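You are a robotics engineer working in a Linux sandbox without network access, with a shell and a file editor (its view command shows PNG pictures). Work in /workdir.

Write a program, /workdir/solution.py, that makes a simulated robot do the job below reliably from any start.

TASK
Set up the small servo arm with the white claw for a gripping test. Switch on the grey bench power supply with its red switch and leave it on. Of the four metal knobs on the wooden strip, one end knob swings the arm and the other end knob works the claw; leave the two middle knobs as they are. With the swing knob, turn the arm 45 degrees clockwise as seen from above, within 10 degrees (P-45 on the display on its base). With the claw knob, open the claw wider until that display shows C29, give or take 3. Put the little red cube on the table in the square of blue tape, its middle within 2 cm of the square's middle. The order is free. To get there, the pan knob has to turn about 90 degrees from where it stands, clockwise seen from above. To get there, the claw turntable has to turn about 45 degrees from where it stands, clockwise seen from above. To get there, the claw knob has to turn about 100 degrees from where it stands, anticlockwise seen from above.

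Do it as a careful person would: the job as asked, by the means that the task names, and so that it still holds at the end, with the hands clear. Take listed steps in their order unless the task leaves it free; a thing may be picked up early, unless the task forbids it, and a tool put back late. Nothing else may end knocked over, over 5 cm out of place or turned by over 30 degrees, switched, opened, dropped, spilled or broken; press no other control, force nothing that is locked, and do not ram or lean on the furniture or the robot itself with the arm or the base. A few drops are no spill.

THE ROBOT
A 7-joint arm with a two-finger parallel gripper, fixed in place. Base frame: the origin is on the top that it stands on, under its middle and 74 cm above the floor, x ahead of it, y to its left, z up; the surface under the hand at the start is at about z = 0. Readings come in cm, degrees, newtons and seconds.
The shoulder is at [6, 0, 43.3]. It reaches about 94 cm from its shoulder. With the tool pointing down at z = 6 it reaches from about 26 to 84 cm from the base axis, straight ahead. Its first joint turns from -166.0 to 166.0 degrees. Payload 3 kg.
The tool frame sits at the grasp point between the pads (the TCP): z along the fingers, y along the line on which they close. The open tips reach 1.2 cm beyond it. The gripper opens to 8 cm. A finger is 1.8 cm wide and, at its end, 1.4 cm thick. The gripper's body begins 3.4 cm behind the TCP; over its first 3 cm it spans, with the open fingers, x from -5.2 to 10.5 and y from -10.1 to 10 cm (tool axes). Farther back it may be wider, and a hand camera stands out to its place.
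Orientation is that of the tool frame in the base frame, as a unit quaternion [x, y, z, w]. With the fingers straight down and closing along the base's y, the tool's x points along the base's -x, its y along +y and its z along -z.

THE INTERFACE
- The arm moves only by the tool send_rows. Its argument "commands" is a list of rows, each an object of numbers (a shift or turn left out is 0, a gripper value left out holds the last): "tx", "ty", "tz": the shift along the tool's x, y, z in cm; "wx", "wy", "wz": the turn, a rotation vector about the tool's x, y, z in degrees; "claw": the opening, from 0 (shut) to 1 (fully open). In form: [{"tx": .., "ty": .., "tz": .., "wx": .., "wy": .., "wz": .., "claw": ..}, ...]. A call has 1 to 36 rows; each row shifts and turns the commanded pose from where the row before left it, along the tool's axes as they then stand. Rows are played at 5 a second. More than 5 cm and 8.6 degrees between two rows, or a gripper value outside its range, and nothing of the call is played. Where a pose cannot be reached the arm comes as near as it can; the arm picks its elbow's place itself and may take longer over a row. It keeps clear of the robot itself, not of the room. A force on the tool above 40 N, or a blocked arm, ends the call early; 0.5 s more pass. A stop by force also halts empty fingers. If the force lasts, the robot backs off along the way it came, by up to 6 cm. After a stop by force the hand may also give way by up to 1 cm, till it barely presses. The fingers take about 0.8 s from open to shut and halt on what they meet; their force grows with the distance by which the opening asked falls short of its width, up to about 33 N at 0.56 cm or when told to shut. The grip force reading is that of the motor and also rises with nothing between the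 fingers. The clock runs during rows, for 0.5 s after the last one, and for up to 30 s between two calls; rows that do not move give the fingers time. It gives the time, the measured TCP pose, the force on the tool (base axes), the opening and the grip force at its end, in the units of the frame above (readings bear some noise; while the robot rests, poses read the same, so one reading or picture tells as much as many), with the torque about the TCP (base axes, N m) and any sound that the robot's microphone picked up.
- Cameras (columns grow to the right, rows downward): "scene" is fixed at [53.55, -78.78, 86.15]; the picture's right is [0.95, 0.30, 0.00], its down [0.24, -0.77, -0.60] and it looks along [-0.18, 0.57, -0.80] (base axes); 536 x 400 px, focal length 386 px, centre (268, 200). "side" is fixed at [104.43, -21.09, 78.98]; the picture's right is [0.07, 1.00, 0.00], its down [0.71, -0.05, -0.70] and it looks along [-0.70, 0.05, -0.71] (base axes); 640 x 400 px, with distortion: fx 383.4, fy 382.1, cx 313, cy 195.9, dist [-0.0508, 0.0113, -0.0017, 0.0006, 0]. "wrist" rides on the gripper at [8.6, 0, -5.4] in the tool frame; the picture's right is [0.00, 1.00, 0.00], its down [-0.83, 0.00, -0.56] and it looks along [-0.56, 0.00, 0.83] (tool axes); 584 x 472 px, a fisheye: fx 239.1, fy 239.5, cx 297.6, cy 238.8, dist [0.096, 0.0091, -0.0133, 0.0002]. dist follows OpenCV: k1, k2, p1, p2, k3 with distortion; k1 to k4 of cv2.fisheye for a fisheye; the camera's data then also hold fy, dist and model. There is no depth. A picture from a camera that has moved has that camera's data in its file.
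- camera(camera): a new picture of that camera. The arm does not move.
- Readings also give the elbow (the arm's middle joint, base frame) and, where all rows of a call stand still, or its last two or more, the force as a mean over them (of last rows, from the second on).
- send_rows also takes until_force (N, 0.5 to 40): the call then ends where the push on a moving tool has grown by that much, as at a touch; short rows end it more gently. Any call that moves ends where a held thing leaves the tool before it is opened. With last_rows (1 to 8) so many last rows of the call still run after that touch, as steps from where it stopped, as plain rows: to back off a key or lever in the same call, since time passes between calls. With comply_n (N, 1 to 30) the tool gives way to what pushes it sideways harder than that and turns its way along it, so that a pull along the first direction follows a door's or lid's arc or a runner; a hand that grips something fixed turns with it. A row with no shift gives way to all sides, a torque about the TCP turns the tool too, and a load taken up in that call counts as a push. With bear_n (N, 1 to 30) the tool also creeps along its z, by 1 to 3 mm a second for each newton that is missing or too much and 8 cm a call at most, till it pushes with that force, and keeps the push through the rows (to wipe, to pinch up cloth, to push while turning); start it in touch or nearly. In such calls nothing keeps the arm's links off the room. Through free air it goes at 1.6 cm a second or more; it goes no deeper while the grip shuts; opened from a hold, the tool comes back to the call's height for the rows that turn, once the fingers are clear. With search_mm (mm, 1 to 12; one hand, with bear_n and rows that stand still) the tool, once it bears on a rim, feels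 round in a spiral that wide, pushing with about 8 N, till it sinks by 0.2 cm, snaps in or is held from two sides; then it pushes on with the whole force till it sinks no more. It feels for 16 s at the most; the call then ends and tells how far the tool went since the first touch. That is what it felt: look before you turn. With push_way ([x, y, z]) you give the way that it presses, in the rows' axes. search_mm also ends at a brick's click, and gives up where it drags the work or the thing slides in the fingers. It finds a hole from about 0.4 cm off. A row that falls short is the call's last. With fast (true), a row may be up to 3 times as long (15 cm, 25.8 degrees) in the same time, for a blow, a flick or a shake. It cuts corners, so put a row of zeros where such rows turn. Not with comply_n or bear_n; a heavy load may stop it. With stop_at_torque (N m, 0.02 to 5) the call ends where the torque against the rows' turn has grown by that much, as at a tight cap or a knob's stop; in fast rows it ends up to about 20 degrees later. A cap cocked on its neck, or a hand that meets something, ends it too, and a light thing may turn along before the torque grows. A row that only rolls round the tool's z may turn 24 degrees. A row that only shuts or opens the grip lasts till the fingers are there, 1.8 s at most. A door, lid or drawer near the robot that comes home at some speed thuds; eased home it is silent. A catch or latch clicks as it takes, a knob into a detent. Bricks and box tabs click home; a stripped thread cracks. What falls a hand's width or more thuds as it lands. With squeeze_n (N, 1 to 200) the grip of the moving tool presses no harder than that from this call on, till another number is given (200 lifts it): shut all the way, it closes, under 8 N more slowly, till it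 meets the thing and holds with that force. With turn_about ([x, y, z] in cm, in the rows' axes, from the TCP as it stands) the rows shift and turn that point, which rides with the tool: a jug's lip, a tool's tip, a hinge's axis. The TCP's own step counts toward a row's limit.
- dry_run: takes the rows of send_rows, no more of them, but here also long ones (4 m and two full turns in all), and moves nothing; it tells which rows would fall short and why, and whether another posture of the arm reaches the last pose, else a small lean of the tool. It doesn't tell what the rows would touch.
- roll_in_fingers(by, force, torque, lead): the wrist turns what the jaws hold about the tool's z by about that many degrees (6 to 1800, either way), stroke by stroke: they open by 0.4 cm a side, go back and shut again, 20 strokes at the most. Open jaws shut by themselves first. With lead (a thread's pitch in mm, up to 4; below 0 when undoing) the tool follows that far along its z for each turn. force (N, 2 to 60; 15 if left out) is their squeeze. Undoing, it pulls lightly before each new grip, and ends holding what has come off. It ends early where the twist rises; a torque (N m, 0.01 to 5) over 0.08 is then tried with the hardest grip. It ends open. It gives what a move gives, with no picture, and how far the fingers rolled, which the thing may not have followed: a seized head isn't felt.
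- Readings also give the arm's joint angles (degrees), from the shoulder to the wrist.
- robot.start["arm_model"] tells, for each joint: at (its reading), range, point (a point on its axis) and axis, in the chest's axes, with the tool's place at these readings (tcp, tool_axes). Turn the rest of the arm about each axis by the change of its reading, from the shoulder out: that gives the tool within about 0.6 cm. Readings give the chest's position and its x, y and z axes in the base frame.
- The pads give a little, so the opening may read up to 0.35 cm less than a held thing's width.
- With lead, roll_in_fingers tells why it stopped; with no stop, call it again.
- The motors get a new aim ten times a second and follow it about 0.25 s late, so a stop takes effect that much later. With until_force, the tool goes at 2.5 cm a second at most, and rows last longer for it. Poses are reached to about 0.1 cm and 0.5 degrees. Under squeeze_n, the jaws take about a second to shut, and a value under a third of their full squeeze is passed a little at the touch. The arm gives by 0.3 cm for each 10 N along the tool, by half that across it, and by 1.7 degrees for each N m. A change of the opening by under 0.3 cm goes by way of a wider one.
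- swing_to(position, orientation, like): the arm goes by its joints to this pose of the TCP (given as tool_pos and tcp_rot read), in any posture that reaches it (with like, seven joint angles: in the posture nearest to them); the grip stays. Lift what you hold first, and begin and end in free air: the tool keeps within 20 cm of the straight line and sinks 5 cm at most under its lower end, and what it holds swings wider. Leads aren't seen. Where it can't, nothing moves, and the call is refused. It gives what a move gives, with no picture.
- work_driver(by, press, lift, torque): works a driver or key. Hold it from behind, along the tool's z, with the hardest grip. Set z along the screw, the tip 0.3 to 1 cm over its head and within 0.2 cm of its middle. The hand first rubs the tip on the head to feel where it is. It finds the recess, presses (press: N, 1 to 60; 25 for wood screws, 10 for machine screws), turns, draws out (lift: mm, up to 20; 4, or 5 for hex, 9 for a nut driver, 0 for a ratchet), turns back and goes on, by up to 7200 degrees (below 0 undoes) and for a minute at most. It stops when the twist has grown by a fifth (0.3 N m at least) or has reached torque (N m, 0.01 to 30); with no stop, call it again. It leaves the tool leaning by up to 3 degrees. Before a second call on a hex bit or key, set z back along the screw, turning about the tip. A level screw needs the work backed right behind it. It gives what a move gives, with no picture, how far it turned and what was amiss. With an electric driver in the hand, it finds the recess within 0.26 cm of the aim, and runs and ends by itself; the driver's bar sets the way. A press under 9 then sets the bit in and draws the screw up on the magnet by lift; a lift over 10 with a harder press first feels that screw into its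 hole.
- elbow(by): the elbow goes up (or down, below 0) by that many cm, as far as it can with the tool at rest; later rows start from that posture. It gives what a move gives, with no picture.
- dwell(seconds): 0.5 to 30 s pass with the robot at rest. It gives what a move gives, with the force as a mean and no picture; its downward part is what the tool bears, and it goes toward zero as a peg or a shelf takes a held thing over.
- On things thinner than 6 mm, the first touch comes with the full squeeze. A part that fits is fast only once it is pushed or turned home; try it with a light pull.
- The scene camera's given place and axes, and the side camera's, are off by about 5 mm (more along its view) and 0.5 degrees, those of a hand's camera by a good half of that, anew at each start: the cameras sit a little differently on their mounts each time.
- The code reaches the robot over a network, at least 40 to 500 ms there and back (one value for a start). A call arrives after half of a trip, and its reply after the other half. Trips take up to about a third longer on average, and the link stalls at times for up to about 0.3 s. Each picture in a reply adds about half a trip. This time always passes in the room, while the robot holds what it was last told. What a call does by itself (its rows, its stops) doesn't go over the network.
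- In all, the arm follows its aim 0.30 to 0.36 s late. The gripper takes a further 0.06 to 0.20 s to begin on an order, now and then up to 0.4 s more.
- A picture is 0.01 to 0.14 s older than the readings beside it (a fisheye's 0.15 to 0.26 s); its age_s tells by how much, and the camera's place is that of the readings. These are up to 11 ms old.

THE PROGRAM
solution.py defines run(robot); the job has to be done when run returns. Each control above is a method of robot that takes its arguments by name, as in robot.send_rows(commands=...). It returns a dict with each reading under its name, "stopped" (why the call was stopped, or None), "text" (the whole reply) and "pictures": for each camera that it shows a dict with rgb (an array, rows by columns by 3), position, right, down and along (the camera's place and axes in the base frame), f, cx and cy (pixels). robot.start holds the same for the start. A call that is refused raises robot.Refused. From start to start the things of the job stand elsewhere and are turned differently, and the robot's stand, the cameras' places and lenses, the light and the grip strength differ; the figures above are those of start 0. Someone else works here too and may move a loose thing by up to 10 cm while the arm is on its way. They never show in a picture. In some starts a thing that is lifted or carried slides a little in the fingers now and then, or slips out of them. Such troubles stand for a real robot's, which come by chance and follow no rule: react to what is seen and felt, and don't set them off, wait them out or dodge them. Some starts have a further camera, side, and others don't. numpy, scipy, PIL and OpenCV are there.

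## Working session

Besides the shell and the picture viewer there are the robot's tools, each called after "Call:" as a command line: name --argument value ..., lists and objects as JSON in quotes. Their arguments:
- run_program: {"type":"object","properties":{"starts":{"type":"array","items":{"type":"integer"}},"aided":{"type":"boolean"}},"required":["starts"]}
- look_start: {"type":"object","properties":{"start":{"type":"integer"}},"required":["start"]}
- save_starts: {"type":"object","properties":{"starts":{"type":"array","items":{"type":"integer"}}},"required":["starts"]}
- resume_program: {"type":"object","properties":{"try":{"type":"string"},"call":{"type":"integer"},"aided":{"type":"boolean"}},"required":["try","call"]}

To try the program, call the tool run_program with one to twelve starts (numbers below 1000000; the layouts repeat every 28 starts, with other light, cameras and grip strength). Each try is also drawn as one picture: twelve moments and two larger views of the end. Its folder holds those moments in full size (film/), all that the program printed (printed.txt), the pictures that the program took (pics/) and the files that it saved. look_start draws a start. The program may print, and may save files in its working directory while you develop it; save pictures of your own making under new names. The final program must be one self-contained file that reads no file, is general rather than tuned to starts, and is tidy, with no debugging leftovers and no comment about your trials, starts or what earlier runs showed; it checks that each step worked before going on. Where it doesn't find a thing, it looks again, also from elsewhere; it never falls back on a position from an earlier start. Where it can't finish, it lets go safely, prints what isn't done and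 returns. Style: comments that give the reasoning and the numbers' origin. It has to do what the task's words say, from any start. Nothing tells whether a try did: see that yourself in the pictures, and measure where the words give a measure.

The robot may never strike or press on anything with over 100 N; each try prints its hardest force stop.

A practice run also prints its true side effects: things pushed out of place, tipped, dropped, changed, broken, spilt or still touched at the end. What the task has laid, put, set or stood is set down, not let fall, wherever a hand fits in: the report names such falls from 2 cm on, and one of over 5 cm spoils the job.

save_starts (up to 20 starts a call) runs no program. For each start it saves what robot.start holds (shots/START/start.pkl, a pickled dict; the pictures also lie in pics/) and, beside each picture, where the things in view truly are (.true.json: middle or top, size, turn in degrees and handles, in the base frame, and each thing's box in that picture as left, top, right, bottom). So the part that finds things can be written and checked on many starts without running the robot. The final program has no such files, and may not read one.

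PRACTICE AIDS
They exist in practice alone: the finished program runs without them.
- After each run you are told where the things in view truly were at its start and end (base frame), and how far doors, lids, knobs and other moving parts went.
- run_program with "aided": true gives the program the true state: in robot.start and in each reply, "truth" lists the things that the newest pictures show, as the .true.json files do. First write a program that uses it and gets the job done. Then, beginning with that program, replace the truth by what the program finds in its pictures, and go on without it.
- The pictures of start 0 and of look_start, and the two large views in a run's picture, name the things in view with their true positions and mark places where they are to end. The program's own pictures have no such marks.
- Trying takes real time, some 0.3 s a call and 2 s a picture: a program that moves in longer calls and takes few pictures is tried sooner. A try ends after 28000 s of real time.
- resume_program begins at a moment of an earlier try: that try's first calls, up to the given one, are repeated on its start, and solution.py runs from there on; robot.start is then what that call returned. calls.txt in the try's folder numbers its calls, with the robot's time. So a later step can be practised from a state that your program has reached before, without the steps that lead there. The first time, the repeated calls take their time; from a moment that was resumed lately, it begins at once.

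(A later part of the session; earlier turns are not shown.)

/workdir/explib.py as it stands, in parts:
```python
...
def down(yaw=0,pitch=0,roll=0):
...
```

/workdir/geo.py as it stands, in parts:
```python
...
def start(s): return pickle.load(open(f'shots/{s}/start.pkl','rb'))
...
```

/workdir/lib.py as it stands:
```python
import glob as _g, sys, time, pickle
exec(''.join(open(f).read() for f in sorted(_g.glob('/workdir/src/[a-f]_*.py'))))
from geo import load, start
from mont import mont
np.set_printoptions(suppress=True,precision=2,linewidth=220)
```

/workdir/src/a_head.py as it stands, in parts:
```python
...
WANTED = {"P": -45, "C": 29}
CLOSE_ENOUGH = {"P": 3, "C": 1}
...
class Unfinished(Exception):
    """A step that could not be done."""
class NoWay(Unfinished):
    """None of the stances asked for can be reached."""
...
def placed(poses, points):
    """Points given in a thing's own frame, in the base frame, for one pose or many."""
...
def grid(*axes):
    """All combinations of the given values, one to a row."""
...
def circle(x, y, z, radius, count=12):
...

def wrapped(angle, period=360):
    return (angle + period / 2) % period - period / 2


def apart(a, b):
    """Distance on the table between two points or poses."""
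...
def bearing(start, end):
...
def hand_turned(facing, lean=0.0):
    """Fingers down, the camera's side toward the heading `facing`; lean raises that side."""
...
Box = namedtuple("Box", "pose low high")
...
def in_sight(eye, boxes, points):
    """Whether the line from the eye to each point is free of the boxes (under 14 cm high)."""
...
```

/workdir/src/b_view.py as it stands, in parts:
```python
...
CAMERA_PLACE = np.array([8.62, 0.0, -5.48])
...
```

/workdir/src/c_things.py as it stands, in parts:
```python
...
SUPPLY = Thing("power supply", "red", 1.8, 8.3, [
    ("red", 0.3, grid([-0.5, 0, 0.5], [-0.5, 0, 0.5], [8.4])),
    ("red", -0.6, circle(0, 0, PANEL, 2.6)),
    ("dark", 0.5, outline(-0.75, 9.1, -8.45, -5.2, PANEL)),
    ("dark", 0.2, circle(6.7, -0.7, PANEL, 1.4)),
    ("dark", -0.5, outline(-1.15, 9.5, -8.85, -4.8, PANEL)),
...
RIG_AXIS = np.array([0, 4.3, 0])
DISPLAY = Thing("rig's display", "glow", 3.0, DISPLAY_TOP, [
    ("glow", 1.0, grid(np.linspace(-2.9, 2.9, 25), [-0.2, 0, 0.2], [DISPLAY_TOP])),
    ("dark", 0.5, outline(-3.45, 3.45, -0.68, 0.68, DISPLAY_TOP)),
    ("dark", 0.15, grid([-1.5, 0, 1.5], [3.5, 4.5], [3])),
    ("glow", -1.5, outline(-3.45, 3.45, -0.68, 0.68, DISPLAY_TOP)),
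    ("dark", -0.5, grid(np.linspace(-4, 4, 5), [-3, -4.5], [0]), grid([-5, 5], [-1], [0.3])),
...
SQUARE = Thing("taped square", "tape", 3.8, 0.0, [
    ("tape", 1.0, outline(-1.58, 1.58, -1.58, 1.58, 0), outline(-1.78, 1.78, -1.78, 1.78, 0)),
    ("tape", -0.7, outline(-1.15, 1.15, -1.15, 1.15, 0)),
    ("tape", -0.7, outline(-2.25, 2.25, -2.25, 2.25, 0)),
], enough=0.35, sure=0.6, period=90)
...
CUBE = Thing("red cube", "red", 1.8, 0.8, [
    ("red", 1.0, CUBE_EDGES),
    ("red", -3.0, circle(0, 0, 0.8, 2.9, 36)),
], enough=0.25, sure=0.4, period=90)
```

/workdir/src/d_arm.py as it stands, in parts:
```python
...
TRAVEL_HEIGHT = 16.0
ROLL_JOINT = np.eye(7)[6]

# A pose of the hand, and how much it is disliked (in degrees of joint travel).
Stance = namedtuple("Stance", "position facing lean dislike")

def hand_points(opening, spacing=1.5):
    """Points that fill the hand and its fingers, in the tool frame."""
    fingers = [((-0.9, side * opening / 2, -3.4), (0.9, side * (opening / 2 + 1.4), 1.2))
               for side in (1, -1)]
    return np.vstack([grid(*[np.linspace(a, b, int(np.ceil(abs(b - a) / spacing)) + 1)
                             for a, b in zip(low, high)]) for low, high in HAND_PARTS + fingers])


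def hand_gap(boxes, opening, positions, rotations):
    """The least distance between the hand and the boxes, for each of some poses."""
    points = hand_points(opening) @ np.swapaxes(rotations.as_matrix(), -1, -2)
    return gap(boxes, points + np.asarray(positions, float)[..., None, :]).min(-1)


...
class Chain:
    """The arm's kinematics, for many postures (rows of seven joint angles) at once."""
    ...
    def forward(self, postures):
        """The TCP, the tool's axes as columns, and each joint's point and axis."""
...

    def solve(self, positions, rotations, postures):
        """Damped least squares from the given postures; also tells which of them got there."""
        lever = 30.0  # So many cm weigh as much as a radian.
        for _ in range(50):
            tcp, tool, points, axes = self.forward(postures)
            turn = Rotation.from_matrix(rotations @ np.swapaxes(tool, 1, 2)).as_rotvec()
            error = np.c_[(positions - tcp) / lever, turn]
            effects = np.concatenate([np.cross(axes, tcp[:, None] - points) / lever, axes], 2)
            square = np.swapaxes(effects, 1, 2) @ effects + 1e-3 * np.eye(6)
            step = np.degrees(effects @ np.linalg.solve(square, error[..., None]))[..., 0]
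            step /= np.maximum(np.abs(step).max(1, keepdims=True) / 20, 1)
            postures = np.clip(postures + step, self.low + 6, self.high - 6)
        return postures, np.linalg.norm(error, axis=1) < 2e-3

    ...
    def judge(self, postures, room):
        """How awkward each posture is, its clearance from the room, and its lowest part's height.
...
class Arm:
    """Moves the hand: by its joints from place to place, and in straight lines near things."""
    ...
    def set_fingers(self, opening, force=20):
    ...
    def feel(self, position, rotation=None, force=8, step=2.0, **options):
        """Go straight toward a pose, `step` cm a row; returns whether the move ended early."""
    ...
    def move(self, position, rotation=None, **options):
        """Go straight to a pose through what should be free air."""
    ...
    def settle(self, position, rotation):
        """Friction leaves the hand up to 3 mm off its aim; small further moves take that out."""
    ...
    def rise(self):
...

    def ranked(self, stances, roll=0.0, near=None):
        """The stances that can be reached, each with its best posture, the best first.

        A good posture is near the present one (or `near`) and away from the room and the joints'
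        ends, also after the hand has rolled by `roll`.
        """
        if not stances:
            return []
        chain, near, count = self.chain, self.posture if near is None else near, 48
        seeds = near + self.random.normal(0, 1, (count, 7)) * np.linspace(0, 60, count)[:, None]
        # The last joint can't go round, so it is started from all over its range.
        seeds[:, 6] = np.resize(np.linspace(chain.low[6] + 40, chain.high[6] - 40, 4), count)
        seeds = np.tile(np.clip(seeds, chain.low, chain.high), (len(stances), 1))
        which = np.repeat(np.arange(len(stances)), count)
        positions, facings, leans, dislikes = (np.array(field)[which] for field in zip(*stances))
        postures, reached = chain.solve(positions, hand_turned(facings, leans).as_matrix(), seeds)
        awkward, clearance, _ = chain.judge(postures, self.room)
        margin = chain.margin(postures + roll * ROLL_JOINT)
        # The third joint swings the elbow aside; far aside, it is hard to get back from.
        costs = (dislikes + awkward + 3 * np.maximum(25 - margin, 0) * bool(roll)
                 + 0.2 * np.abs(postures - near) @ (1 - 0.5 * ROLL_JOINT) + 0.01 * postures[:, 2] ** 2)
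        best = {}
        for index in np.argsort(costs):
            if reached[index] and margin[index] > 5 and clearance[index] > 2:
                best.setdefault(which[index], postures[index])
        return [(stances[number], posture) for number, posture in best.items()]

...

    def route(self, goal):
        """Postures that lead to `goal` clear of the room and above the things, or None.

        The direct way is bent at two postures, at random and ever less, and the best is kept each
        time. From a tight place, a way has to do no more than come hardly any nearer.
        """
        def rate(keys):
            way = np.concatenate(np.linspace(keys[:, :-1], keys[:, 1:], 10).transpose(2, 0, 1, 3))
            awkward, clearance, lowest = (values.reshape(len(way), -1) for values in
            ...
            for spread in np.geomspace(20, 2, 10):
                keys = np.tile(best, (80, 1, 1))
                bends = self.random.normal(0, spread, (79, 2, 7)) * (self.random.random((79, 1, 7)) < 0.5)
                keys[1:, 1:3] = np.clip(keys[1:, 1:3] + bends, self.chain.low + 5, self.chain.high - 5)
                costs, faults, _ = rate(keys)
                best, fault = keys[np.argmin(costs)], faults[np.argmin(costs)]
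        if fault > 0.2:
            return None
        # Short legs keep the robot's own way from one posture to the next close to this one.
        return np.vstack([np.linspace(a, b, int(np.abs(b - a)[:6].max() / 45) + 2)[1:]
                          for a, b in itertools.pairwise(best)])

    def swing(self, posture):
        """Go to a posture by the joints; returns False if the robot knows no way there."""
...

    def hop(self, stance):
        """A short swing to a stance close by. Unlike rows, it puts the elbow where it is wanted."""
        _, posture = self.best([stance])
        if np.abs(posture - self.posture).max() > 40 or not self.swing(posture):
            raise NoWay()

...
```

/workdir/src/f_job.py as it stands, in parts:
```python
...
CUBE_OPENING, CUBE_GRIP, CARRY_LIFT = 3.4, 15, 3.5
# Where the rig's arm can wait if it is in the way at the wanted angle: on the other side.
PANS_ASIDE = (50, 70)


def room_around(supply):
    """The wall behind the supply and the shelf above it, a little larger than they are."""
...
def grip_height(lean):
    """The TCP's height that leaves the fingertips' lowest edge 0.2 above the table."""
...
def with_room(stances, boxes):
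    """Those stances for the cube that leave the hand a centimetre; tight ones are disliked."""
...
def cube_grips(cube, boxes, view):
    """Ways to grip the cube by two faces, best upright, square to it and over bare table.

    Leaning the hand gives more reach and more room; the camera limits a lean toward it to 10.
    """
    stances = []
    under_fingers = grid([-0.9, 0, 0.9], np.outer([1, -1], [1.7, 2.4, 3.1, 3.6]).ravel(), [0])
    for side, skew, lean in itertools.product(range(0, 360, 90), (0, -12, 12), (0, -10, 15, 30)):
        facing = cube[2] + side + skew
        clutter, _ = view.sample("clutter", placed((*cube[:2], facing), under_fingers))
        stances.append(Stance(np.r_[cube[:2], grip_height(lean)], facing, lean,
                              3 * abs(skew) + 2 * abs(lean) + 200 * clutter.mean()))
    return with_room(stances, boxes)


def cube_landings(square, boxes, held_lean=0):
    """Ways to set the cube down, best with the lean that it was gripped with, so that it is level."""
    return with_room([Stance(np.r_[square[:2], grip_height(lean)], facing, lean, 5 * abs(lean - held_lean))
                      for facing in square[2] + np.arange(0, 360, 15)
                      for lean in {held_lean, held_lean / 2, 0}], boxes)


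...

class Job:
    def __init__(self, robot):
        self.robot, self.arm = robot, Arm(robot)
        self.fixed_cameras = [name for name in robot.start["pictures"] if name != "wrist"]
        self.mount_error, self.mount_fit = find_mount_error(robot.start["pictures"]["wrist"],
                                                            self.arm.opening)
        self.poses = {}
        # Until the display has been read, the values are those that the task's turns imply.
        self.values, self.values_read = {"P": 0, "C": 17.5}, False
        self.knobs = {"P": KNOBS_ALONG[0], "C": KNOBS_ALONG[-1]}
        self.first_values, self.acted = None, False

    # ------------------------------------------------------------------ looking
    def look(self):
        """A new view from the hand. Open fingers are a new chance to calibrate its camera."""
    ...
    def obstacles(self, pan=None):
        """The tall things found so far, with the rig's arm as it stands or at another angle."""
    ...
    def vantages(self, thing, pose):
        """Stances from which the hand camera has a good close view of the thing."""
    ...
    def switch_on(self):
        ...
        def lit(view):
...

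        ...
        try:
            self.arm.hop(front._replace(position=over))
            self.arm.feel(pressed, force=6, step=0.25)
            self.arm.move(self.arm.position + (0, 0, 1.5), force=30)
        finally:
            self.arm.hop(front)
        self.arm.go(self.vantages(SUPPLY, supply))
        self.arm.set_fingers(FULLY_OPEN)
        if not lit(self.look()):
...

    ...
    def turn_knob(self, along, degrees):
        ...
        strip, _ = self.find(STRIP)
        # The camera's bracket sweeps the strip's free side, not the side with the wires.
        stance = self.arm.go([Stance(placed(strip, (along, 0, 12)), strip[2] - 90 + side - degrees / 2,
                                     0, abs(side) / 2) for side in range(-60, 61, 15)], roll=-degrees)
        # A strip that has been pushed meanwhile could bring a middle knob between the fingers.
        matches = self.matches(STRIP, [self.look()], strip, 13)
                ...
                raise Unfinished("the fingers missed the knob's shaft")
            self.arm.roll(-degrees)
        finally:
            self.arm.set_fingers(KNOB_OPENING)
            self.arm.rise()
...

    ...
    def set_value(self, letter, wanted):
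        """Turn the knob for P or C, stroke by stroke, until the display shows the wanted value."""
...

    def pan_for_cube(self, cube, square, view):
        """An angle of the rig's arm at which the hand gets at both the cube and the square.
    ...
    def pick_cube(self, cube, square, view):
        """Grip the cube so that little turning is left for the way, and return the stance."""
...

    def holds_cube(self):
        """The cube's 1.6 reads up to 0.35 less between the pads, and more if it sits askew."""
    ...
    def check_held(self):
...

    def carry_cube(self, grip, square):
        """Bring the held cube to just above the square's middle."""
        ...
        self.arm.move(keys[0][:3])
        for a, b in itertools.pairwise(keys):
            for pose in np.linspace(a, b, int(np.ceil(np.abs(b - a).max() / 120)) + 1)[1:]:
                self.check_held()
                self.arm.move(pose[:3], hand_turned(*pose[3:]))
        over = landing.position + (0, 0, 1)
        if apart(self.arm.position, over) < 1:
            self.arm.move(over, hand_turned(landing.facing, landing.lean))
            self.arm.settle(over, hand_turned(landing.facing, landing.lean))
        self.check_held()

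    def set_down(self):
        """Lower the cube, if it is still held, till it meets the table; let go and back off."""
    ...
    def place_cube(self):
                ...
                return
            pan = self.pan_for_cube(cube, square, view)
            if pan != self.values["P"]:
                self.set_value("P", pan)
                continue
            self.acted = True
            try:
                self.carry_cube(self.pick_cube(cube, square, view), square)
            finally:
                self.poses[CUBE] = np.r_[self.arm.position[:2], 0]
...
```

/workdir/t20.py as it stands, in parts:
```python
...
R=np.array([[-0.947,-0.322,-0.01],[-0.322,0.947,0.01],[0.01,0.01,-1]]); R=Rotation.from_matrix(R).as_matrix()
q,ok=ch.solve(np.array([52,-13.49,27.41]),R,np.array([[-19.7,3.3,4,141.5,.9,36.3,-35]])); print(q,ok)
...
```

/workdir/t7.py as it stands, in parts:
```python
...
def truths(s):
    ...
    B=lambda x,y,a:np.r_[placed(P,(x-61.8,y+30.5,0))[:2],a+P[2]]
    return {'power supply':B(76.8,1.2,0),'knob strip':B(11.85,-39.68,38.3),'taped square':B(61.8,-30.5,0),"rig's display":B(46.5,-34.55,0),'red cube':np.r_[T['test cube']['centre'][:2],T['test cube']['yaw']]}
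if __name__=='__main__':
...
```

```bash
cd /workdir && python3 - <<'E'
def sub(path, old, new):
    s=open(path).read()
    assert s.count(old)==1,(path,old,s.count(old))
    open(path,'w').write(s.replace(old,new))
m='src/d_arm.py'
sub(m,"ROLL_JOINT = np.eye(7)[6]\n","BASE_JOINT, ROLL_JOINT = np.eye(7)[[0, 6]]\n")
sub(m,'''    def solve(self, positions, rotations, postures):
''','''    def solve(self, positions, rotations, postures, steps=10):
''')
sub(m,"        for _ in range(50):\n","        for _ in range(steps):\n")
sub(m,'''        """Damped least squares from the given postures; also tells which of them got there."""
''','''        """Damped least squares from the given postures; also tells which of them got there.

        The robot shares out the rows among its joints in the same way.
        """
''')
s=open(m).read()
i=s.index("    def ranked(self"); j=s.index("    def route(self, goal):")
s=s[:i]+'''    def scattered(self, posture, spread, count):
        """Postures round the given one, from itself to `spread` degrees off in each joint."""
        offsets = self.random.normal(0, 1, (count, 7)) * np.linspace(0, spread, count)[:, None]
        return np.clip(posture + offsets, self.chain.low, self.chain.high)

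    def ranked(self, stances, roll=0.0, near=None):
        """The stances that can be reached, the best first, each with the posture to come down from.

        A good posture is near the present one (or `near`) and away from the room and the joints'
        ends, also after the hand has rolled by `roll`.
        """
        if not stances:
            return []
        chain, near, count = self.chain, self.posture if near is None else near, 48
        seeds = self.scattered(near, 60, count)
        # The last joint can't go round, so it is started from all over its range.
        seeds[:, 6] = np.resize(np.linspace(chain.low[6] + 40, chain.high[6] - 40, 4), count)
        which = np.repeat(np.arange(len(stances)), count)
        positions, facings, leans, dislikes = (np.array(field)[which] for field in zip(*stances))
        rotations = hand_turned(facings, leans).as_matrix()
        lower, reached = chain.solve(positions, rotations, np.tile(seeds, (len(stances), 1)), 40)
        margin = np.minimum(chain.margin(lower), chain.margin(lower + roll * ROLL_JOINT))
        # The wrist is nearest to the shelf before the hand comes down.
        positions[:, 2] = np.maximum(positions[:, 2], TRAVEL_HEIGHT)
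        postures, risen = chain.solve(positions, rotations, lower)
        awkward, clearance, _ = chain.judge(postures, self.room)
        # The third joint swings the elbow aside; far aside, it is hard to get back from.
        costs = (dislikes + awkward + 3 * np.maximum(25 - margin, 0) + 0.01 * postures[:, 2] ** 2
                 + 0.2 * np.abs(postures - near) @ (1 - 0.5 * ROLL_JOINT))
        best = {}
        for index in np.argsort(costs):
            if reached[index] and risen[index] and margin[index] > 5 and clearance[index] > 2:
                best.setdefault(which[index], postures[index])
        return [(stances[number], posture) for number, posture in best.items()]

    def best(self, stances):
        """The best of the stances, with its posture."""
        options = self.ranked(stances)
        if not options:
            raise NoWay()
        return options[0]

'''+s[j:]
i=s.index("    def hop(self, stance):")
s=s[:i]+'''    def hop(self, position, rotation):
        """A short swing to a pose close by. Unlike rows, it keeps the elbow away from the room."""
        roll = (self.rotation.inv() * rotation).as_rotvec(degrees=True)[2]
        near = self.posture + roll * ROLL_JOINT
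        postures, reached = self.chain.solve(position, rotation.as_matrix(),
                                             self.scattered(near, 12, 40), 20)
        awkward, clearance, _ = self.chain.judge(postures, self.room)
        costs = np.where(reached & (clearance > 1), awkward + np.abs(postures - near).sum(1), np.inf)
        if np.isinf(costs.min()) or not self.swing(postures[np.argmin(costs)]):
            raise NoWay()

    def turn_away(self):
        """Leave a tight place by the first joint alone, which brings no link nearer to the shelf."""
        postures = self.posture + np.outer([0, -20, 20], BASE_JOINT)
        _, clearance, _ = self.chain.judge(postures, self.room)
        if clearance[0] < 3.5:
            self.swing(postures[np.argmax(clearance)])

    def go(self, stances, **wishes):
        """Take the best of the stances, from above, and return it."""
        options = self.ranked(stances, **wishes)
        if options:
            self.rise()
            self.turn_away()
        for stance, posture in options[:3] * 2:
            route = self.route(posture)
            if route is not None and all(self.swing(step) for step in route):
                if stance.position[2] < TRAVEL_HEIGHT:
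                    self.move(stance.position, hand_turned(stance.facing, stance.lean))
                return stance
        raise NoWay()
'''
open(m,'w').write(s)
f='src/f_job.py'
sub(f,'''        try:
            self.arm.hop(front._replace(position=over))
            self.arm.feel(pressed, force=6, step=0.25)
            self.arm.move(self.arm.position + (0, 0, 1.5), force=30)
        finally:
            self.arm.hop(front)
''','''        rotation = hand_turned(front.facing, front.lean)
        try:
            self.arm.hop(over, rotation)
            self.arm.feel(pressed, force=6, step=0.1)
            self.arm.move(self.arm.position + (0, 0, 1.5), force=30)
        finally:
            self.arm.hop(front.position, rotation)
''')
sub(f,'''        for a, b in itertools.pairwise(keys):
            for pose in np.linspace(a, b, int(np.ceil(np.abs(b - a).max() / 120)) + 1)[1:]:
                self.check_held()
                self.arm.move(pose[:3], hand_turned(*pose[3:]))
''','''        for a, b in itertools.pairwise(keys):
            # Over 8 cm or 45 degrees, a swing keeps within some millimetres of the straight way.
            hops = int(np.ceil(np.abs((b - a) / (8, 8, 8, 45, 15)).max()))
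            for pose in np.linspace(a, b, hops + 1)[1:]:
                self.check_held()
                self.arm.hop(pose[:3], hand_turned(*pose[3:]))
''')
sub(f,'''        if apart(self.arm.position, over) < 1:
            self.arm.move(over, hand_turned(landing.facing, landing.lean))
            self.arm.settle(over, hand_turned(landing.facing, landing.lean))
        self.check_held()
''','''        self.arm.move(over, hand_turned(landing.facing, landing.lean))
        self.arm.settle(over, hand_turned(landing.facing, landing.lean))
        self.check_held()
''')
sub(f,'''        # The camera's bracket sweeps the strip's free side, not the side with the wires.
        stance = self.arm.go([Stance(placed(strip, (along, 0, 12)), strip[2] - 90 + side - degrees / 2,
                                     0, abs(side) / 2) for side in range(-60, 61, 15)], roll=-degrees)
''','''        # The shaft has a flat, which a closing pad can turn toward itself by 25 degrees and more.
        # That can't happen again if the shaft is gripped across the line where it was let go.
        if along in self.let_go_at:
            headings = self.let_go_at.pop(along) + np.array([0, 180])
        else:
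            headings = np.arange(-150, -29, 15) - degrees / 2
        # The camera's bracket had best sweep the strip's free side, not the side with the wires.
        stance = self.arm.go([Stance(placed(strip, (along, 0, 12)), strip[2] + heading, 0,
                                     abs(wrapped(heading + degrees / 2 + 90)) / 2)
                              for heading in headings], roll=-degrees)
''')
sub(f,'''            self.arm.roll(-degrees)
''','''            self.arm.roll(-degrees)
            self.let_go_at[along] = stance.facing + degrees - strip[2]
''')
sub(f,'''        self.first_values, self.acted = None, False
''','''        self.let_go_at = {}
        self.first_values, self.acted = None, False
''')
E
cat > t24.py <<'E'
from lib import *
from t7 import truths
class Fake:
    class Refused(Exception): pass
    def __init__(s,d): s.start=d; s.log=[]
    def swing_to(s,position,orientation,like):
        s.log.append(np.array(like)); return dict(tool_pos=position,tcp_rot=orientation,width=8,stopped=None,**{'joint angles':like})
rng=np.random.default_rng(1)
def clear(a,L,true): return np.array([a.chain.judge(np.linspace(x,y,30),true)[1].min() for x,y in zip(L,L[1:])]).round(1)
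if __name__=='__main__':
  for s in (0,2,3,6,10,11,12,14,18,20,21,23,24,27,31,8):
    d=start(s); sp=truths(s)['power supply']; r=Fake(d); a=Arm(r); a.room=room_around(sp+rng.normal(0,1,3))
    true=[Box(sp,(-28.9,-0.2,45),(200,50,47)),Box(sp,(-200,18,0),(200,50,200))]
    r.log=[a.posture]; t0=time.time()
    a.go([Stance(placed(sp,(-3,-14,18)),sp[2]-100,-15,0)]); n=len(r.log); t=time.time()-t0
    a.room=room_around(sp)
    f=a.go([Stance(placed(sp,(0,-5,16)),sp[2]-90,-17,0)]); q=a.posture
    a.hop(placed(sp,(0,1.15,11.2)),hand_turned(f.facing,f.lean)); q2=a.posture
    a.hop(f.position,hand_turned(f.facing,f.lean))
    a.go([Stance(placed(sp,(-3,-14,18)),sp[2]-100,-15,0)])
    L=r.log
    print(s,'%.1fs start %.1f'%(t,a.chain.judge(L[0][None],true)[1][0]),clear(a,L,true),n,q.round(),q2.round())
    r=Fake(d); a=Arm(r); r.log=[a.posture]; sq=truths(s)['taped square']; h=bearing((0,0),sq)
    a.go([Stance(placed((0,0,h),(42,0,24)),h+180,-10,0)]); print('     lookout',clear(a,r.log,true))
E
python3 t24.py
```

```text
0 0.0s start 1.4 [ 1.4 10.1  8.1  8.1 11.1  4.4  4.4  4.5  4.5  9.4] 4 [-49.  74.  61.  81. -50.  60. -75.] [-45.  81.  62.  80. -57.  57. -69.]
     lookout [1.4]
2 0.4s start 3.8 [ 3.8  7.8 12.2  8.3  8.3  8.7  4.7  4.7  5.2  5.2  6.9  8.9] 5 [-56.  66.  59.  96. -47.  52. -74.] [-51.  74.  59.  95. -56.  50. -66.]
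     lookout [3.8]
3 0.4s start 1.6 [ 1.6  3.3 10.  10.7  7.4  7.4 11.8  4.4  4.4  4.5  4.5  9.2] 6 [-49.  74.  61.  82. -49.  60. -75.] [-45.  80.  61.  80. -56.  57. -69.]
     lookout [1.6]
6 0.4s start -0.6 [-0.6  3.1 17.8  9.8  9.8  8.7  5.6  5.6  6.   6.   7.7  9.8] 5 [ 39.  69.  60.  95. -50.  53. -68.] [ 46.  74.  58.  92. -55.  49. -62.]
     lookout [-0.6]
10 0.4s start 1.2 [ 1.2  4.7 12.2  7.1  7.1 12.1  4.1  4.1  4.5  4.5  9.2] 5 [-48.  71.  58.  82. -46.  58. -77.] [-44.  79.  60.  81. -54.  56. -70.]
     lookout [1.2]
11 0.4s start 2.2 [ 1.8  5.5 11.5  7.5  7.5 11.8  4.3  4.3  4.5  4.5  9.2] 5 [-48.  72.  59.  82. -47.  59. -76.] [-44.  80.  61.  80. -56.  57. -70.]
     lookout [1.8]
12 0.4s start 4.2 [ 4.2 11.4 11.6  6.1  6.1 11.3  3.8  3.8  4.5  4.5  9.2] 5 [-47.  69.  56.  82. -42.  57. -78.] [-43.  77.  58.  81. -51.  54. -71.]
     lookout [4.2]
14 0.4s start 1.9 [ 1.9  5.9  9.9  6.3  6.3 12.2  4.   4.   4.5  4.5  9.2] 5 [-47.  70.  57.  82. -44.  57. -77.] [-44.  78.  59.  81. -53.  55. -70.]
     lookout [1.9]
18 0.4s start 2.2 [ 2.2 10.5 12.2  7.   7.  10.5  4.4  4.4  4.5  4.5  9.2] 5 [-49.  74.  61.  81. -50.  60. -75.] [-45.  80.  62.  80. -57.  57. -69.]
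     lookout [2.2]
20 0.4s start 0.7 [ 0.7  7.2 11.4  7.   7.  10.5  4.4  4.4  4.5  4.5  9.2] 5 [-49.  74.  61.  82. -50.  60. -75.] [-45.  80.  62.  80. -57.  57. -69.]
     lookout [0.7]
21 0.4s start 0.5 [ 0.2  5.2 17.2  9.2  9.2 11.3  5.3  5.3  5.9  5.9  7.5  9.7] 5 [ 41.  65.  57.  95. -45.  50. -70.] [ 47.  73.  57.  92. -54.  48. -62.]
     lookout [0.5]
23 0.4s start -0.3 [-0.3  5.7 12.2  8.4  8.4  8.6  4.7  4.7  5.2  5.2  6.9  8.8] 5 [-56.  66.  59.  96. -47.  52. -74.] [-51.  74.  58.  95. -55.  50. -66.]
     lookout [-0.3]
24 0.4s start 0.8 [ 0.2  5.2 17.   9.3  9.3 11.3  5.3  5.3  5.9  5.9  7.6  9.7] 5 [ 41.  66.  57.  95. -46.  50. -69.] [ 46.  74.  57.  92. -54.  49. -62.]
     lookout [0.8]
27 0.4s start 3.8 [ 3.8 12.2 12.2  6.8  6.8 12.2  4.3  4.3  4.5  4.5  9.2] 5 [-49.  73.  60.  82. -48.  59. -76.] [-44.  79.  60.  80. -55.  56. -70.]
     lookout [3.8]
31 0.4s start 5.2 [ 5.  12.2  6.9  6.9 12.2  4.4  4.4  4.5  4.5  9.2] 4 [-49.  73.  60.  82. -49.  59. -76.] [-44.  80.  61.  80. -55.  56. -70.]
     lookout [5.2]
8 0.0s start 12.2 [12.2  8.   8.  11.1  4.4  4.4  4.5  4.5  9.4] 3 [-49.  74.  61.  82. -50.  60. -75.] [-45.  81.  62.  80. -57.  57. -69.]
     lookout [8.7]
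```

```bash
cd /workdir && python3 - <<'E'
m='src/d_arm.py'
s=open(m).read()
i=s.index("    def turn_away(self):"); j=s.index("    def go(self, stances")
s=s[:i]+'''    def turn_away(self):
        """Leave a tight place by turning about the base and drawing in: no link nears the shelf."""
        if self.chain.judge(self.posture[None], self.room)[1][0] < 3.5:
            drawn_in, _ = self.chain.solve(self.position * (0.93, 0.93, 1), self.rotation.as_matrix(),
                                           self.posture[None])
            postures = drawn_in + np.outer([-20, 20], BASE_JOINT)
            self.swing(postures[np.argmax(self.chain.judge(postures, self.room)[1])])

'''+s[j:]
open(m,'w').write(s)
E
python3 t24.py | grep -v lookout | cut -c1-80
cat > t25.py <<'E'
# offline cube handling over a grid of cube places, with a kinematic stand-in for the robot
from lib import *
from t7 import truths
class Sim:
    class Refused(Exception): pass
    def __init__(s,d):
        s.start=d; s.ch=Chain(d); s.q=np.array(d['joint angles'],float); s.w=8.; s.track=[]; s.calls=0
    def reply(s):
        s.calls+=1
        (p,),(R,),_,_=s.ch.forward(s.q[None])
        return dict(tool_pos=p,tcp_rot=Rotation.from_matrix(R).as_quat(),width=s.w,stopped=None,**{'joint angles':s.q.copy()})
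    def dwell(s,seconds): return s.reply()
    def swing_to(s,position,orientation,like):
        for q in np.linspace(s.q,like,12): s.track.append((q,s.w))
        s.q=np.array(like); return s.reply()
    def send_rows(s,commands,**k):
        (p,),(R,),_,_=s.ch.forward(s.q[None]); R=Rotation.from_matrix(R)
        for r in commands:
            if 'claw' in r: s.w=max(r['claw']*8,1.55)
            p=p+R.apply([r.get(k,0) for k in('tx','ty','tz')]); R=R*Rotation.from_rotvec([r.get(k,0) for k in('wx','wy','wz')],degrees=True)
            if p[2]<1.35: break
            s.q=s.ch.solve(p,R.as_matrix(),s.q[None],3)[0][0]; s.track.append((s.q,s.w))
        return s.reply()
class V:
    def __init__(s,a): s.eye=a.position+a.rotation.apply(CAMERA_PLACE)
    def sample(s,n,p): return np.zeros(len(p)),None
def test(s,cube_rig):
    d=start(s); T=truths(s); sp=T['power supply']; sq=np.r_[T['taped square'][:2],sp[2]]
    disp=np.r_[placed(sp,(-30.3,-36,0))[:2],sp[2]]; axis=np.r_[placed(disp,RIG_AXIS)[:2],sp[2]]
    cube=np.r_[placed(axis,(*cube_rig[:2],0))[:2],cube_rig[2]]
    r=Sim(d); j=Job.__new__(Job); j.robot=r; j.arm=a=Arm(r); a.room=room_around(sp)
    j.poses={SUPPLY:sp,DISPLAY:disp}; j.values={'P':-45,'C':29}
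    j.look=lambda:V(a); j.matches=lambda *x:[(1,cube)]
    true=[Box(sp,(-28.9,-0.2,45),(200,50,47)),Box(sp,(-200,18,0),(200,50,200))]
    a.go(j.vantages(SQUARE,sq)); r.track=[]; r.calls=0
    t0=time.time()
    try:
        stage='vantage'; a.go(j.vantages(CUBE,cube)); stage='pan'
        j.values['P']=pan=j.pan_for_cube(cube,sq,V(a)); stage='pick'
        g=j.pick_cube(cube,sq,V(a)); n=len(r.track); stage='carry'
        j.carry_cube(g,sq); m=len(r.track); j.set_down()
    except Unfinished as e: return f'FAIL {stage} {e}'
    Q=np.array([q for q,w in r.track]); tcp,tool,_,_=r.ch.forward(Q)
    hg=min(hand_gap(j.obstacles(),w,p[None],Rotation.from_matrix(R[None]))[0] for (q,w),p,R in zip(r.track,tcp,tool))
    return f'pan {pan} face {g.facing-sp[2]:.0f} lean {g.lean} room {r.ch.judge(Q,true)[1].min():.1f} hand {hg:.1f} carry z {tcp[n+2:m-4,2].min():.1f}-{tcp[n:m,2].max():.1f} calls {r.calls} {time.time()-t0:.0f}s'
if __name__=='__main__':
    C=[(19.8,-17.1),(11.4,3.4),(26.9,-13.7),(13.8,20.3),(3.1,9.1),(18.5,1.5),(11.3,-11),(19.3,2.4),(17.9,14),(9.9,22.5),(27.7,-.4),(13.7,-5.5),(25.7,-3),(9.7,19.1),(22.7,15.2),(20.2,-8.8),(11.6,1.7),(27.7,-6.1),(22.5,-11.9),(24.1,6.7),(10.7,8.4),(23.8,-2.6),(15.4,15.1),(34.4,-6),(22.1,-11),(26.8,11.2),(30.1,.9),(26.2,-6.9)]
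    for s,c in enumerate(C):
        y=truths(s).get('test cube'); print(s,c,test(s,(*c,y[2] if y is not None else 20)),flush=True)
E
python3 t25.py
```

```text
0 0.0s start 1.4 [ 1.4  8.6  7.8  8.1 11.1  4.4  4.4  4.5  4.5  9.4] 4 [-49.  74
2 0.4s start 3.8 [ 3.8  6.2 11.8  8.3  8.3  8.7  4.7  4.7  5.2  5.2  6.9  8.9] 5
3 0.4s start 1.6 [ 1.6  4.8 11.8  7.4  7.4 11.8  4.4  4.4  4.5  4.5  9.2] 5 [-49
6 0.4s start -0.6 [-0.6  3.2 12.4  9.8  9.8  8.7  5.6  5.6  6.   6.   7.7  9.8] 
10 0.4s start 1.2 [ 1.2  5.9 12.2  7.1  7.1 12.1  4.1  4.1  4.5  4.5  9.2] 5 [-4
11 0.4s start 2.2 [ 2.2  6.2 12.2  7.5  7.5 11.8  4.3  4.3  4.5  4.5  9.2] 5 [-4
12 0.4s start 4.2 [ 4.2 11.1 11.1  6.1  6.1 11.3  3.8  3.8  4.5  4.5  9.2] 5 [-4
14 0.4s start 1.9 [ 1.9  6.4 10.9  6.3  6.3 12.2  4.   4.   4.5  4.5  9.2] 5 [-4
18 0.4s start 2.2 [ 2.2 11.  12.2  7.   7.  10.5  4.4  4.4  4.5  4.5  9.2] 5 [-4
20 0.4s start 0.7 [ 0.7  8.6 12.2  7.   7.  10.5  4.4  4.4  4.5  4.5  9.2] 5 [-4
21 0.4s start 0.5 [ 0.5  5.4 18.   9.2  9.2 11.3  5.3  5.3  5.9  5.9  7.5  9.7] 
23 0.4s start -0.3 [-0.3  6.7 12.2  8.4  8.4  8.6  4.7  4.7  5.2  5.2  6.9  8.8]
24 0.4s start 0.8 [ 0.8  5.3 13.6  9.3  9.3 11.3  5.3  5.3  5.9  5.9  7.6  9.7] 
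27 0.4s start 3.8 [ 3.8 12.2 12.2  6.8  6.8 12.2  4.3  4.3  4.5  4.5  9.2] 5 [-4
31 0.4s start 5.2 [ 5.  12.2  6.9  6.9 12.2  4.4  4.4  4.5  4.5  9.2] 4 [-49.  7
8 0.0s start 12.2 [12.2  8.   8.  11.1  4.4  4.4  4.5  4.5  9.4] 3 [-49.  74.  6
0 (19.8, -17.1) pan -45 face 290 lean 0 room 11.6 hand 1.8 carry z 4.9-16.0 calls 24 4s
1 (11.4, 3.4) pan -45 face 32 lean 0 room 6.5 hand 1.1 carry z 4.9-4.9 calls 16 1s
2 (26.9, -13.7) pan -45 face 110 lean 0 room 8.8 hand 1.8 carry z 4.8-4.9 calls 19 3s
3 (13.8, 20.3) pan -45 face 20 lean 30 room 8.9 hand 1.8 carry z 4.5-5.2 calls 28 2s
4 (3.1, 9.1) FAIL pan the hand has no room to grip the cube
5 (18.5, 1.5) pan -45 face 110 lean 0 room 10.3 hand 1.2 carry z 4.8-4.9 calls 16 1s
6 (11.3, -11) pan 50 face -70 lean 0 room 14.5 hand 2.5 carry z 4.9-4.9 calls 16 2s
7 (19.3, 2.4) pan -45 face 200 lean 15 room 9.0 hand 1.8 carry z 4.9-5.1 calls 20 2s
8 (17.9, 14) FAIL carry the hand has no free way there
9 (9.9, 22.5) FAIL carry the hand has no free way there
10 (27.7, -0.4) pan -45 face 110 lean 0 room 8.5 hand 1.8 carry z 4.8-4.9 calls 16 2s
11 (13.7, -5.5) pan 50 face 290 lean 0 room 10.9 hand 2.4 carry z 4.9-4.9 calls 16 2s
12 (25.7, -3) pan -45 face 110 lean 0 room 8.8 hand 1.7 carry z 4.8-4.9 calls 17 2s
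13 (9.7, 19.1) FAIL carry the hand has no free way there
14 (22.7, 15.2) FAIL carry the hand has no free way there
15 (20.2, -8.8) pan 50 face 290 lean 0 room 9.9 hand 2.5 carry z 4.9-4.9 calls 16 2s
16 (11.6, 1.7) FAIL pan the hand has no room to grip the cube
17 (27.7, -6.1) pan -45 face 110 lean 0 room 8.6 hand 1.8 carry z 4.8-4.9 calls 17 2s
18 (22.5, -11.9) pan -45 face 212 lean 0 room 12.1 hand 1.7 carry z 4.9-16.0 calls 22 5s
19 (24.1, 6.7) pan -45 face 110 lean 0 room 9.5 hand 1.8 carry z 4.9-4.9 calls 16 2s
20 (10.7, 8.4) FAIL carry the hand has no free way there
21 (23.8, -2.6) pan -45 face 20 lean 15 room 6.8 hand 1.8 carry z 4.9-5.1 calls 16 2s
22 (15.4, 15.1) pan -45 face 110 lean 0 room 7.8 hand 1.8 carry z 4.8-4.9 calls 19 2s
23 (34.4, -6) pan -45 face 110 lean -10 room 8.6 hand 2.4 carry z 5.0-5.0 calls 19 2s
24 (22.1, -11) pan -45 face 212 lean 0 room 11.1 hand 1.2 carry z 4.8-4.9 calls 21 2s
25 (26.8, 11.2) FAIL carry the hand has no free way there
26 (30.1, 0.9) pan -45 face 110 lean 0 room 6.4 hand 1.8 carry z 4.8-4.9 calls 16 2s
27 (26.2, -6.9) pan -45 face 20 lean 30 room 8.8 hand 1.6 carry z 4.9-5.2 calls 18 2s
```

```bash
cd /workdir && cat t7.py | head -20; python3 - <<'E'
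def sub(path, old, new):
    s=open(path).read()
    assert s.count(old)==1,(path,old,s.count(old))
    open(path,'w').write(s.replace(old,new))
def between(path,a,b,new):
    s=open(path).read(); i=s.index(a); j=s.index(b,i) if b else len(s)
    open(path,'w').write(s[:i]+new+s[j:])
m='src/d_arm.py'
sub(m,'''def hand_gap(boxes, opening, positions, rotations):
    """The least distance between the hand and the boxes, for each of some poses."""
    points = hand_points(opening) @''','''def hand_gap(boxes, opening, positions, rotations, spacing=1.5):
    """The least distance between the hand and the boxes, for each of some poses."""
    points = hand_points(opening, spacing) @''')
sub(m,"def hand_points(opening, spacing=1.5):","def hand_points(opening, spacing):")
sub(m,'''    def ranked(self, stances, roll=0.0, near=None):
        """The stances that can be reached, the best first, each with the posture to come down from.

        A good posture is near the present one (or `near`) and away from the room and the joints'
        ends, also after the hand has rolled by `roll`.
        """
        if not stances:
            return []
        chain, near, count = self.chain, self.posture if near is None else near, 48
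        seeds = self.scattered(near, 60, count)
''','''    def ranked(self, stances, roll=0.0):
        """The stances that can be reached, the best first, each with the posture to come down from.

        A good posture is near the present one and away from the room and the joints' ends, also
        after the hand has rolled by `roll`. What it lacks is added to the stance's dislike.
        """
        if not stances:
            return []
        chain, count = self.chain, 48
        seeds = self.scattered(self.posture, 60, count)
''')
sub(m,"np.abs(postures - near) @ (1 - 0.5 * ROLL_JOINT))","np.abs(postures - self.posture) @ (1 - 0.5 * ROLL_JOINT))")
between(m,"                best.setdefault(which[index], postures[index])","    def route(self, goal):",'''                best.setdefault(which[index], index)
        return [(stances[number]._replace(dislike=costs[index]), postures[index])
                for number, index in best.items()]

    def nearby(self, posture, position, rotation):
        """A good posture for a pose that is a short swing from the given posture, or None.

        Rows would share out a turn of the hand among all joints and so bring the elbow round.
        """
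        _, (tool,), _, _ = self.chain.forward(posture[None])
        roll = (Rotation.from_matrix(tool).inv() * rotation).as_rotvec(degrees=True)[2]
        near = posture + roll * ROLL_JOINT
        postures, reached = self.chain.solve(position, rotation.as_matrix(),
                                             self.scattered(near, 12, 40), 20)
        awkward, clearance, _ = self.chain.judge(postures, self.room)
        change = np.abs(postures - near)
        fine = reached & (clearance > 1.5) & (change.max(1) < 40)
        return postures[fine][np.argmin((awkward + change.sum(1))[fine])] if fine.any() else None

    def along(self, posture, way):
        """Postures for a row of (x, y, z, facing, lean), from the given one on, or None."""
        postures = [posture]
        for pose in way:
            postures.append(self.nearby(postures[-1], pose[:3], hand_turned(*pose[3:])))
            if postures[-1] is None:
                return None
        return postures[1:]

''')
between(m,"    def hop(self, position, rotation):","    def turn_away(self):",'''    def hop(self, position, rotation):
        """A short swing to a pose close by."""
        posture = self.nearby(self.posture, position, rotation)
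        if posture is None or not self.swing(posture):
            raise NoWay()

''')
between(m,"    def go(self, stances",None,'''    def enter(self, stance, posture):
        """Swing to the posture and come down into its stance; returns False if there is no way."""
        self.rise()
        self.turn_away()
        route = self.route(posture)
        if route is None or not all(self.swing(step) for step in route):
            return False
        if stance.position[2] < TRAVEL_HEIGHT:
            self.move(stance.position, hand_turned(stance.facing, stance.lean))
        return True

    def go(self, stances, roll=0.0):
        """Take the best of the stances and return it. Routes are random, so each has two tries."""
        for stance, posture in self.ranked(stances, roll)[:3] * 2:
            if self.enter(stance, posture):
                return stance
        raise NoWay()
''')
f='src/f_job.py'
between(f,"def cube_landings(","class Job:",'''def cube_landings(square, boxes, held_lean):
    """Ways to set the cube down, best with the lean that it was gripped with, so that it is level."""
    return with_room([Stance(np.r_[square[:2], grip_height(lean)], facing, lean, 5 * abs(lean - held_lean))
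                      for facing in square[2] + np.arange(0, 360, 15)
                      for lean in {held_lean, held_lean / 2, 0}], boxes)


def carry_way(grip, landing, turn, boxes):
    """The shortest way for the held cube that keeps the hand off the boxes, or None.

    The way is a row of (x, y, z, facing, lean). The cube stays low, where a slip does no harm,
    and goes by one other place if need be, turning by `turn` before, there or after.
    """
    start = np.r_[grip.position + (0, 0, CARRY_LIFT), grip.facing, grip.lean]
    end = np.r_[landing.position + (0, 0, CARRY_LIFT), grip.facing + turn, landing.lean]
    middle = (start + end) / 2
    spots = middle[:2] + grid(*[np.arange(-20, 21, 5)] * 2)
    spots = [spot for spot in spots if 30 < np.linalg.norm(spot) < 80]
    for spot in sorted(spots, key=lambda spot: apart(start, spot) + apart(spot, end)):
        for shares in ((0.5, 0.5), (0, 1), (1, 1), (0, 0)):
            keys = [start, *[np.r_[spot, middle[2], start[3:] + share * (end - start)[3:]]
                             for share in shares], end]
            way = stepped(keys, (2, 2, 2, 10, 10))
            gaps = hand_gap(boxes, 1.6, way[:, :3], hand_turned(way[:, 3], way[:, 4]), 2.5)
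            if gaps.min() > min(gaps[0] - 0.2, gaps[-1] - 0.2, 2.5):
                # Over 8 cm or 45 degrees, a swing strays no more than some millimetres.
                return stepped(keys, (8, 8, 8, 45, 15))
    return None


''')
between(f,"    def pan_for_cube(self","    def holds_cube(self):",'''    def plan_carry(self, cube, square, view, pan):
        """How to bring the cube to the square while the rig's arm is at this angle, or None."""
        boxes = self.obstacles(pan)
        landings = {lean: cube_landings(square, boxes, lean) for lean in GRIP_LEANS}
        if not any(landings.values()):
            return None
        swept = wrapped(bearing((0, 0), square) - bearing((0, 0), cube))
        options = []
        for grip, posture in self.arm.ranked(cube_grips(cube, boxes, view)):
            ends = []
            for landing, laps in itertools.product(landings[grip.lean], (-360, 0, 360)):
                # The last joint does the turning, but for what the arm's sweep brings anyway.
                turn = wrapped(landing.facing - grip.facing) + laps
                if self.arm.chain.margin(posture[None] + (swept - turn) * ROLL_JOINT)[0] > 5:
                    ends.append((grip.dislike + landing.dislike + abs(turn) / 4, landing, turn))
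            options += [(*end, grip, posture) for end in sorted(ends, key=lambda end: end[0])[:2]]
        for _, landing, turn, grip, posture in sorted(options, key=lambda option: option[0])[:24]:
            way = carry_way(grip, landing, turn, boxes)
            postures = way is not None and self.arm.along(posture, way)
            if postures:
                return Carry(pan, grip, posture, postures[1:], landing)
        return None

    def plan_cube(self, cube, square, view):
        """A plan for the cube, if possible with the rig's arm where it is.

        The claw hangs over the square at first, and may hang over the cube at the wanted angle.
        """
        now = self.values["P"]
        others = [pan for pan in (WANTED["P"], *PANS_ASIDE) if abs(pan - now) > CLOSE_ENOUGH["P"]]
        for pan in [now] + others:
            plan = self.plan_carry(cube, square, view, pan)
            if plan:
                return plan
        raise Unfinished("the hand has no room to move the cube")

    def pick_cube(self, cube, plan):
        """Grip the cube and lift it."""
        if not self.arm.enter(plan.grip._replace(position=np.r_[cube[:2], 9]), plan.above):
            raise NoWay()
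        # A last look, for it may have been moved meanwhile; the rig may hide it from here.
        view = self.look()
        if in_sight(view.eye, self.obstacles(), circle(*cube[:2], 0, 1.5)).all():
            matches = self.matches(CUBE, [view], cube, 3)
            if not matches or apart(matches[0][1], cube) > 0.8:
                raise Unfinished("the cube is not where it was seen")
            cube = matches[0][1]
        grip = np.r_[cube[:2], plan.grip.position[2]]
        rotation = hand_turned(plan.grip.facing, plan.grip.lean)
        self.arm.set_fingers(CUBE_OPENING)
        self.arm.move(grip + (0, 0, 2), rotation)
        self.arm.settle(grip + (0, 0, 2), rotation)
        self.arm.feel(grip, rotation, force=4, step=0.4)
        if self.arm.position[2] > grip[2] + 0.6:
            raise Unfinished("the fingers met something above the table")
        self.arm.set_fingers(0, CUBE_GRIP)
        self.check_held()
        self.arm.move(grip + (0, 0, CARRY_LIFT), rotation)

''')
between(f,"    def carry_cube(self","    def set_down(self):",'''    def carry_cube(self, plan):
        """Bring the held cube to just above the square's middle."""
        for posture in plan.postures:
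            self.check_held()
            if not self.arm.swing(posture):
                raise NoWay()
        over = plan.landing.position + (0, 0, 1)
        rotation = hand_turned(plan.landing.facing, plan.landing.lean)
        self.arm.move(over, rotation)
        self.arm.settle(over, rotation)
        self.check_held()

''')
sub(f,'''            pan = self.pan_for_cube(cube, square, view)
            if pan != self.values["P"]:
                self.set_value("P", pan)
                continue
''','''            plan = self.plan_cube(cube, square, view)
            if plan.pan != self.values["P"]:
                self.set_value("P", plan.pan)
                continue
''')
sub(f,'''                self.carry_cube(self.pick_cube(cube, square, view), square)
''','''                self.pick_cube(cube, plan)
                self.carry_cube(plan)
''')
sub(f,'''PANS_ASIDE = (50, 70)
''','''PANS_ASIDE = (50, -65, 65)
# Leaning the hand gives more reach and more room; the camera limits a lean toward it to 10.
GRIP_LEANS = (0, -10, 15, 30)

# A plan for the cube: the rig's angle, the grip, the posture above it, the way and the landing.
Carry = namedtuple("Carry", "pan grip above postures landing")
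''')
sub(f,'''    """Ways to grip the cube by two faces, best upright, square to it and over bare table.

    Leaning the hand gives more reach and more room; the camera limits a lean toward it to 10.
    """
''','''    """Ways to grip the cube by two faces, best upright, square to it and over bare table."""
''')
sub(f,"(0, -12, 12), (0, -10, 15, 30)):","(0, -12, 12, -24, 24), GRIP_LEANS):")
sub(f,"3 * abs(skew) + 2 * abs(lean)","skew ** 2 / 3 + 2 * abs(lean)")
a='src/a_head.py'
sub(a,'''def wrapped(angle''','''def stepped(keys, steps):
    """The keys, with as many values between them as keep each change within `steps`."""
    legs = [np.linspace(a, b, int(np.ceil(np.abs((b - a) / steps).max())) + 1)[1:]
            for a, b in itertools.pairwise(keys)]
    return np.vstack([keys[0], *legs])


def wrapped(angle''')
sub(m,'''        # Short legs keep the robot's own way from one posture to the next close to this one.
        return np.vstack([np.linspace(a, b, int(np.abs(b - a)[:6].max() / 45) + 2)[1:]
                          for a, b in itertools.pairwise(best)])
''','''        # Short legs keep the robot's own way from one posture to the next close to this one.
        return stepped(best, 45 + 360 * ROLL_JOINT)[1:]
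''')
s=open('t25.py').read()
i=s.index("        j.values['P']=pan"); k=s.index("    except Unfinished")
s=s[:i]+'''        plan=j.plan_cube(cube,sq,V(a)); j.values['P']=pan=plan.pan; stage='pick'; g=plan.grip
        j.pick_cube(cube,plan); n=len(r.track); stage='carry'
        j.carry_cube(plan); m=len(r.track); j.set_down()
'''+s[k:]
s=s.replace("face {g.facing-sp[2]:.0f} lean {g.lean}","skew {wrapped(g.facing-cube[2],90):.0f} face {(g.facing-sp[2])%360:.0f}>{(plan.landing.facing-sp[2])%360:.0f} lean {g.lean}>{plan.landing.lean}")
s=s.replace("y=truths(s).get('test cube'); print(s,c,test(s,(*c,y[2] if y is not None else 20)),flush=True)","y=truths(s)['red cube']; print(s,c,test(s,(*c,y[2])),flush=True)")
open('t25.py','w').write(s)
E
python3 -c "
from t7 import truths
print(truths(3))"
```

```text
import sys,time
exec(''.join(open(f'src/{n}.py').read() for n in ['a_head','b_view','c_things']))
from geo import start
from tab import truth
np.set_printoptions(suppress=True,precision=2,linewidth=220)
def truths(s):
    T=truth(s%28); q=T['taped square']; P=(q['top'][0],q['top'][1],q['yaw'])
    B=lambda x,y,a:np.r_[placed(P,(x-61.8,y+30.5,0))[:2],a+P[2]]
    return {'power supply':B(76.8,1.2,0),'knob strip':B(11.85,-39.68,38.3),'taped square':B(61.8,-30.5,0),"rig's display":B(46.5,-34.55,0),'red cube':np.r_[T['test cube']['centre'][:2],T['test cube']['yaw']]}
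if __name__=='__main__':
  things=[globals()[n] for n in sys.argv[1:]]
  for th in things: th.enough=0.2
  for s in range(28):
    d=start(s); t0=time.time(); me,q=find_mount_error(d['pictures']['wrist'],d['width'])
    V={k:View(p,me if k=='wrist' else None) for k,p in d['pictures'].items()}
    for th in things:
        out=''
        for k,v in V.items():
            M=th.search(v,(6,0),95); tr=truths(s)[th.name]
            good=[m for m in M if apart(m[1],tr)<3]; bad=[m for m in M if apart(m[1],tr)>=3]
{'power supply': array([76.8,  1.2,  0. ]), 'knob strip': array([ 11.85, -39.68,  38.3 ]), 'taped square': array([ 61.8, -30.5,   0. ]), "rig's display": array([ 46.5 , -34.55,   0.  ]), 'red cube': array([ 60.3, -10.2,  21. ])}
```

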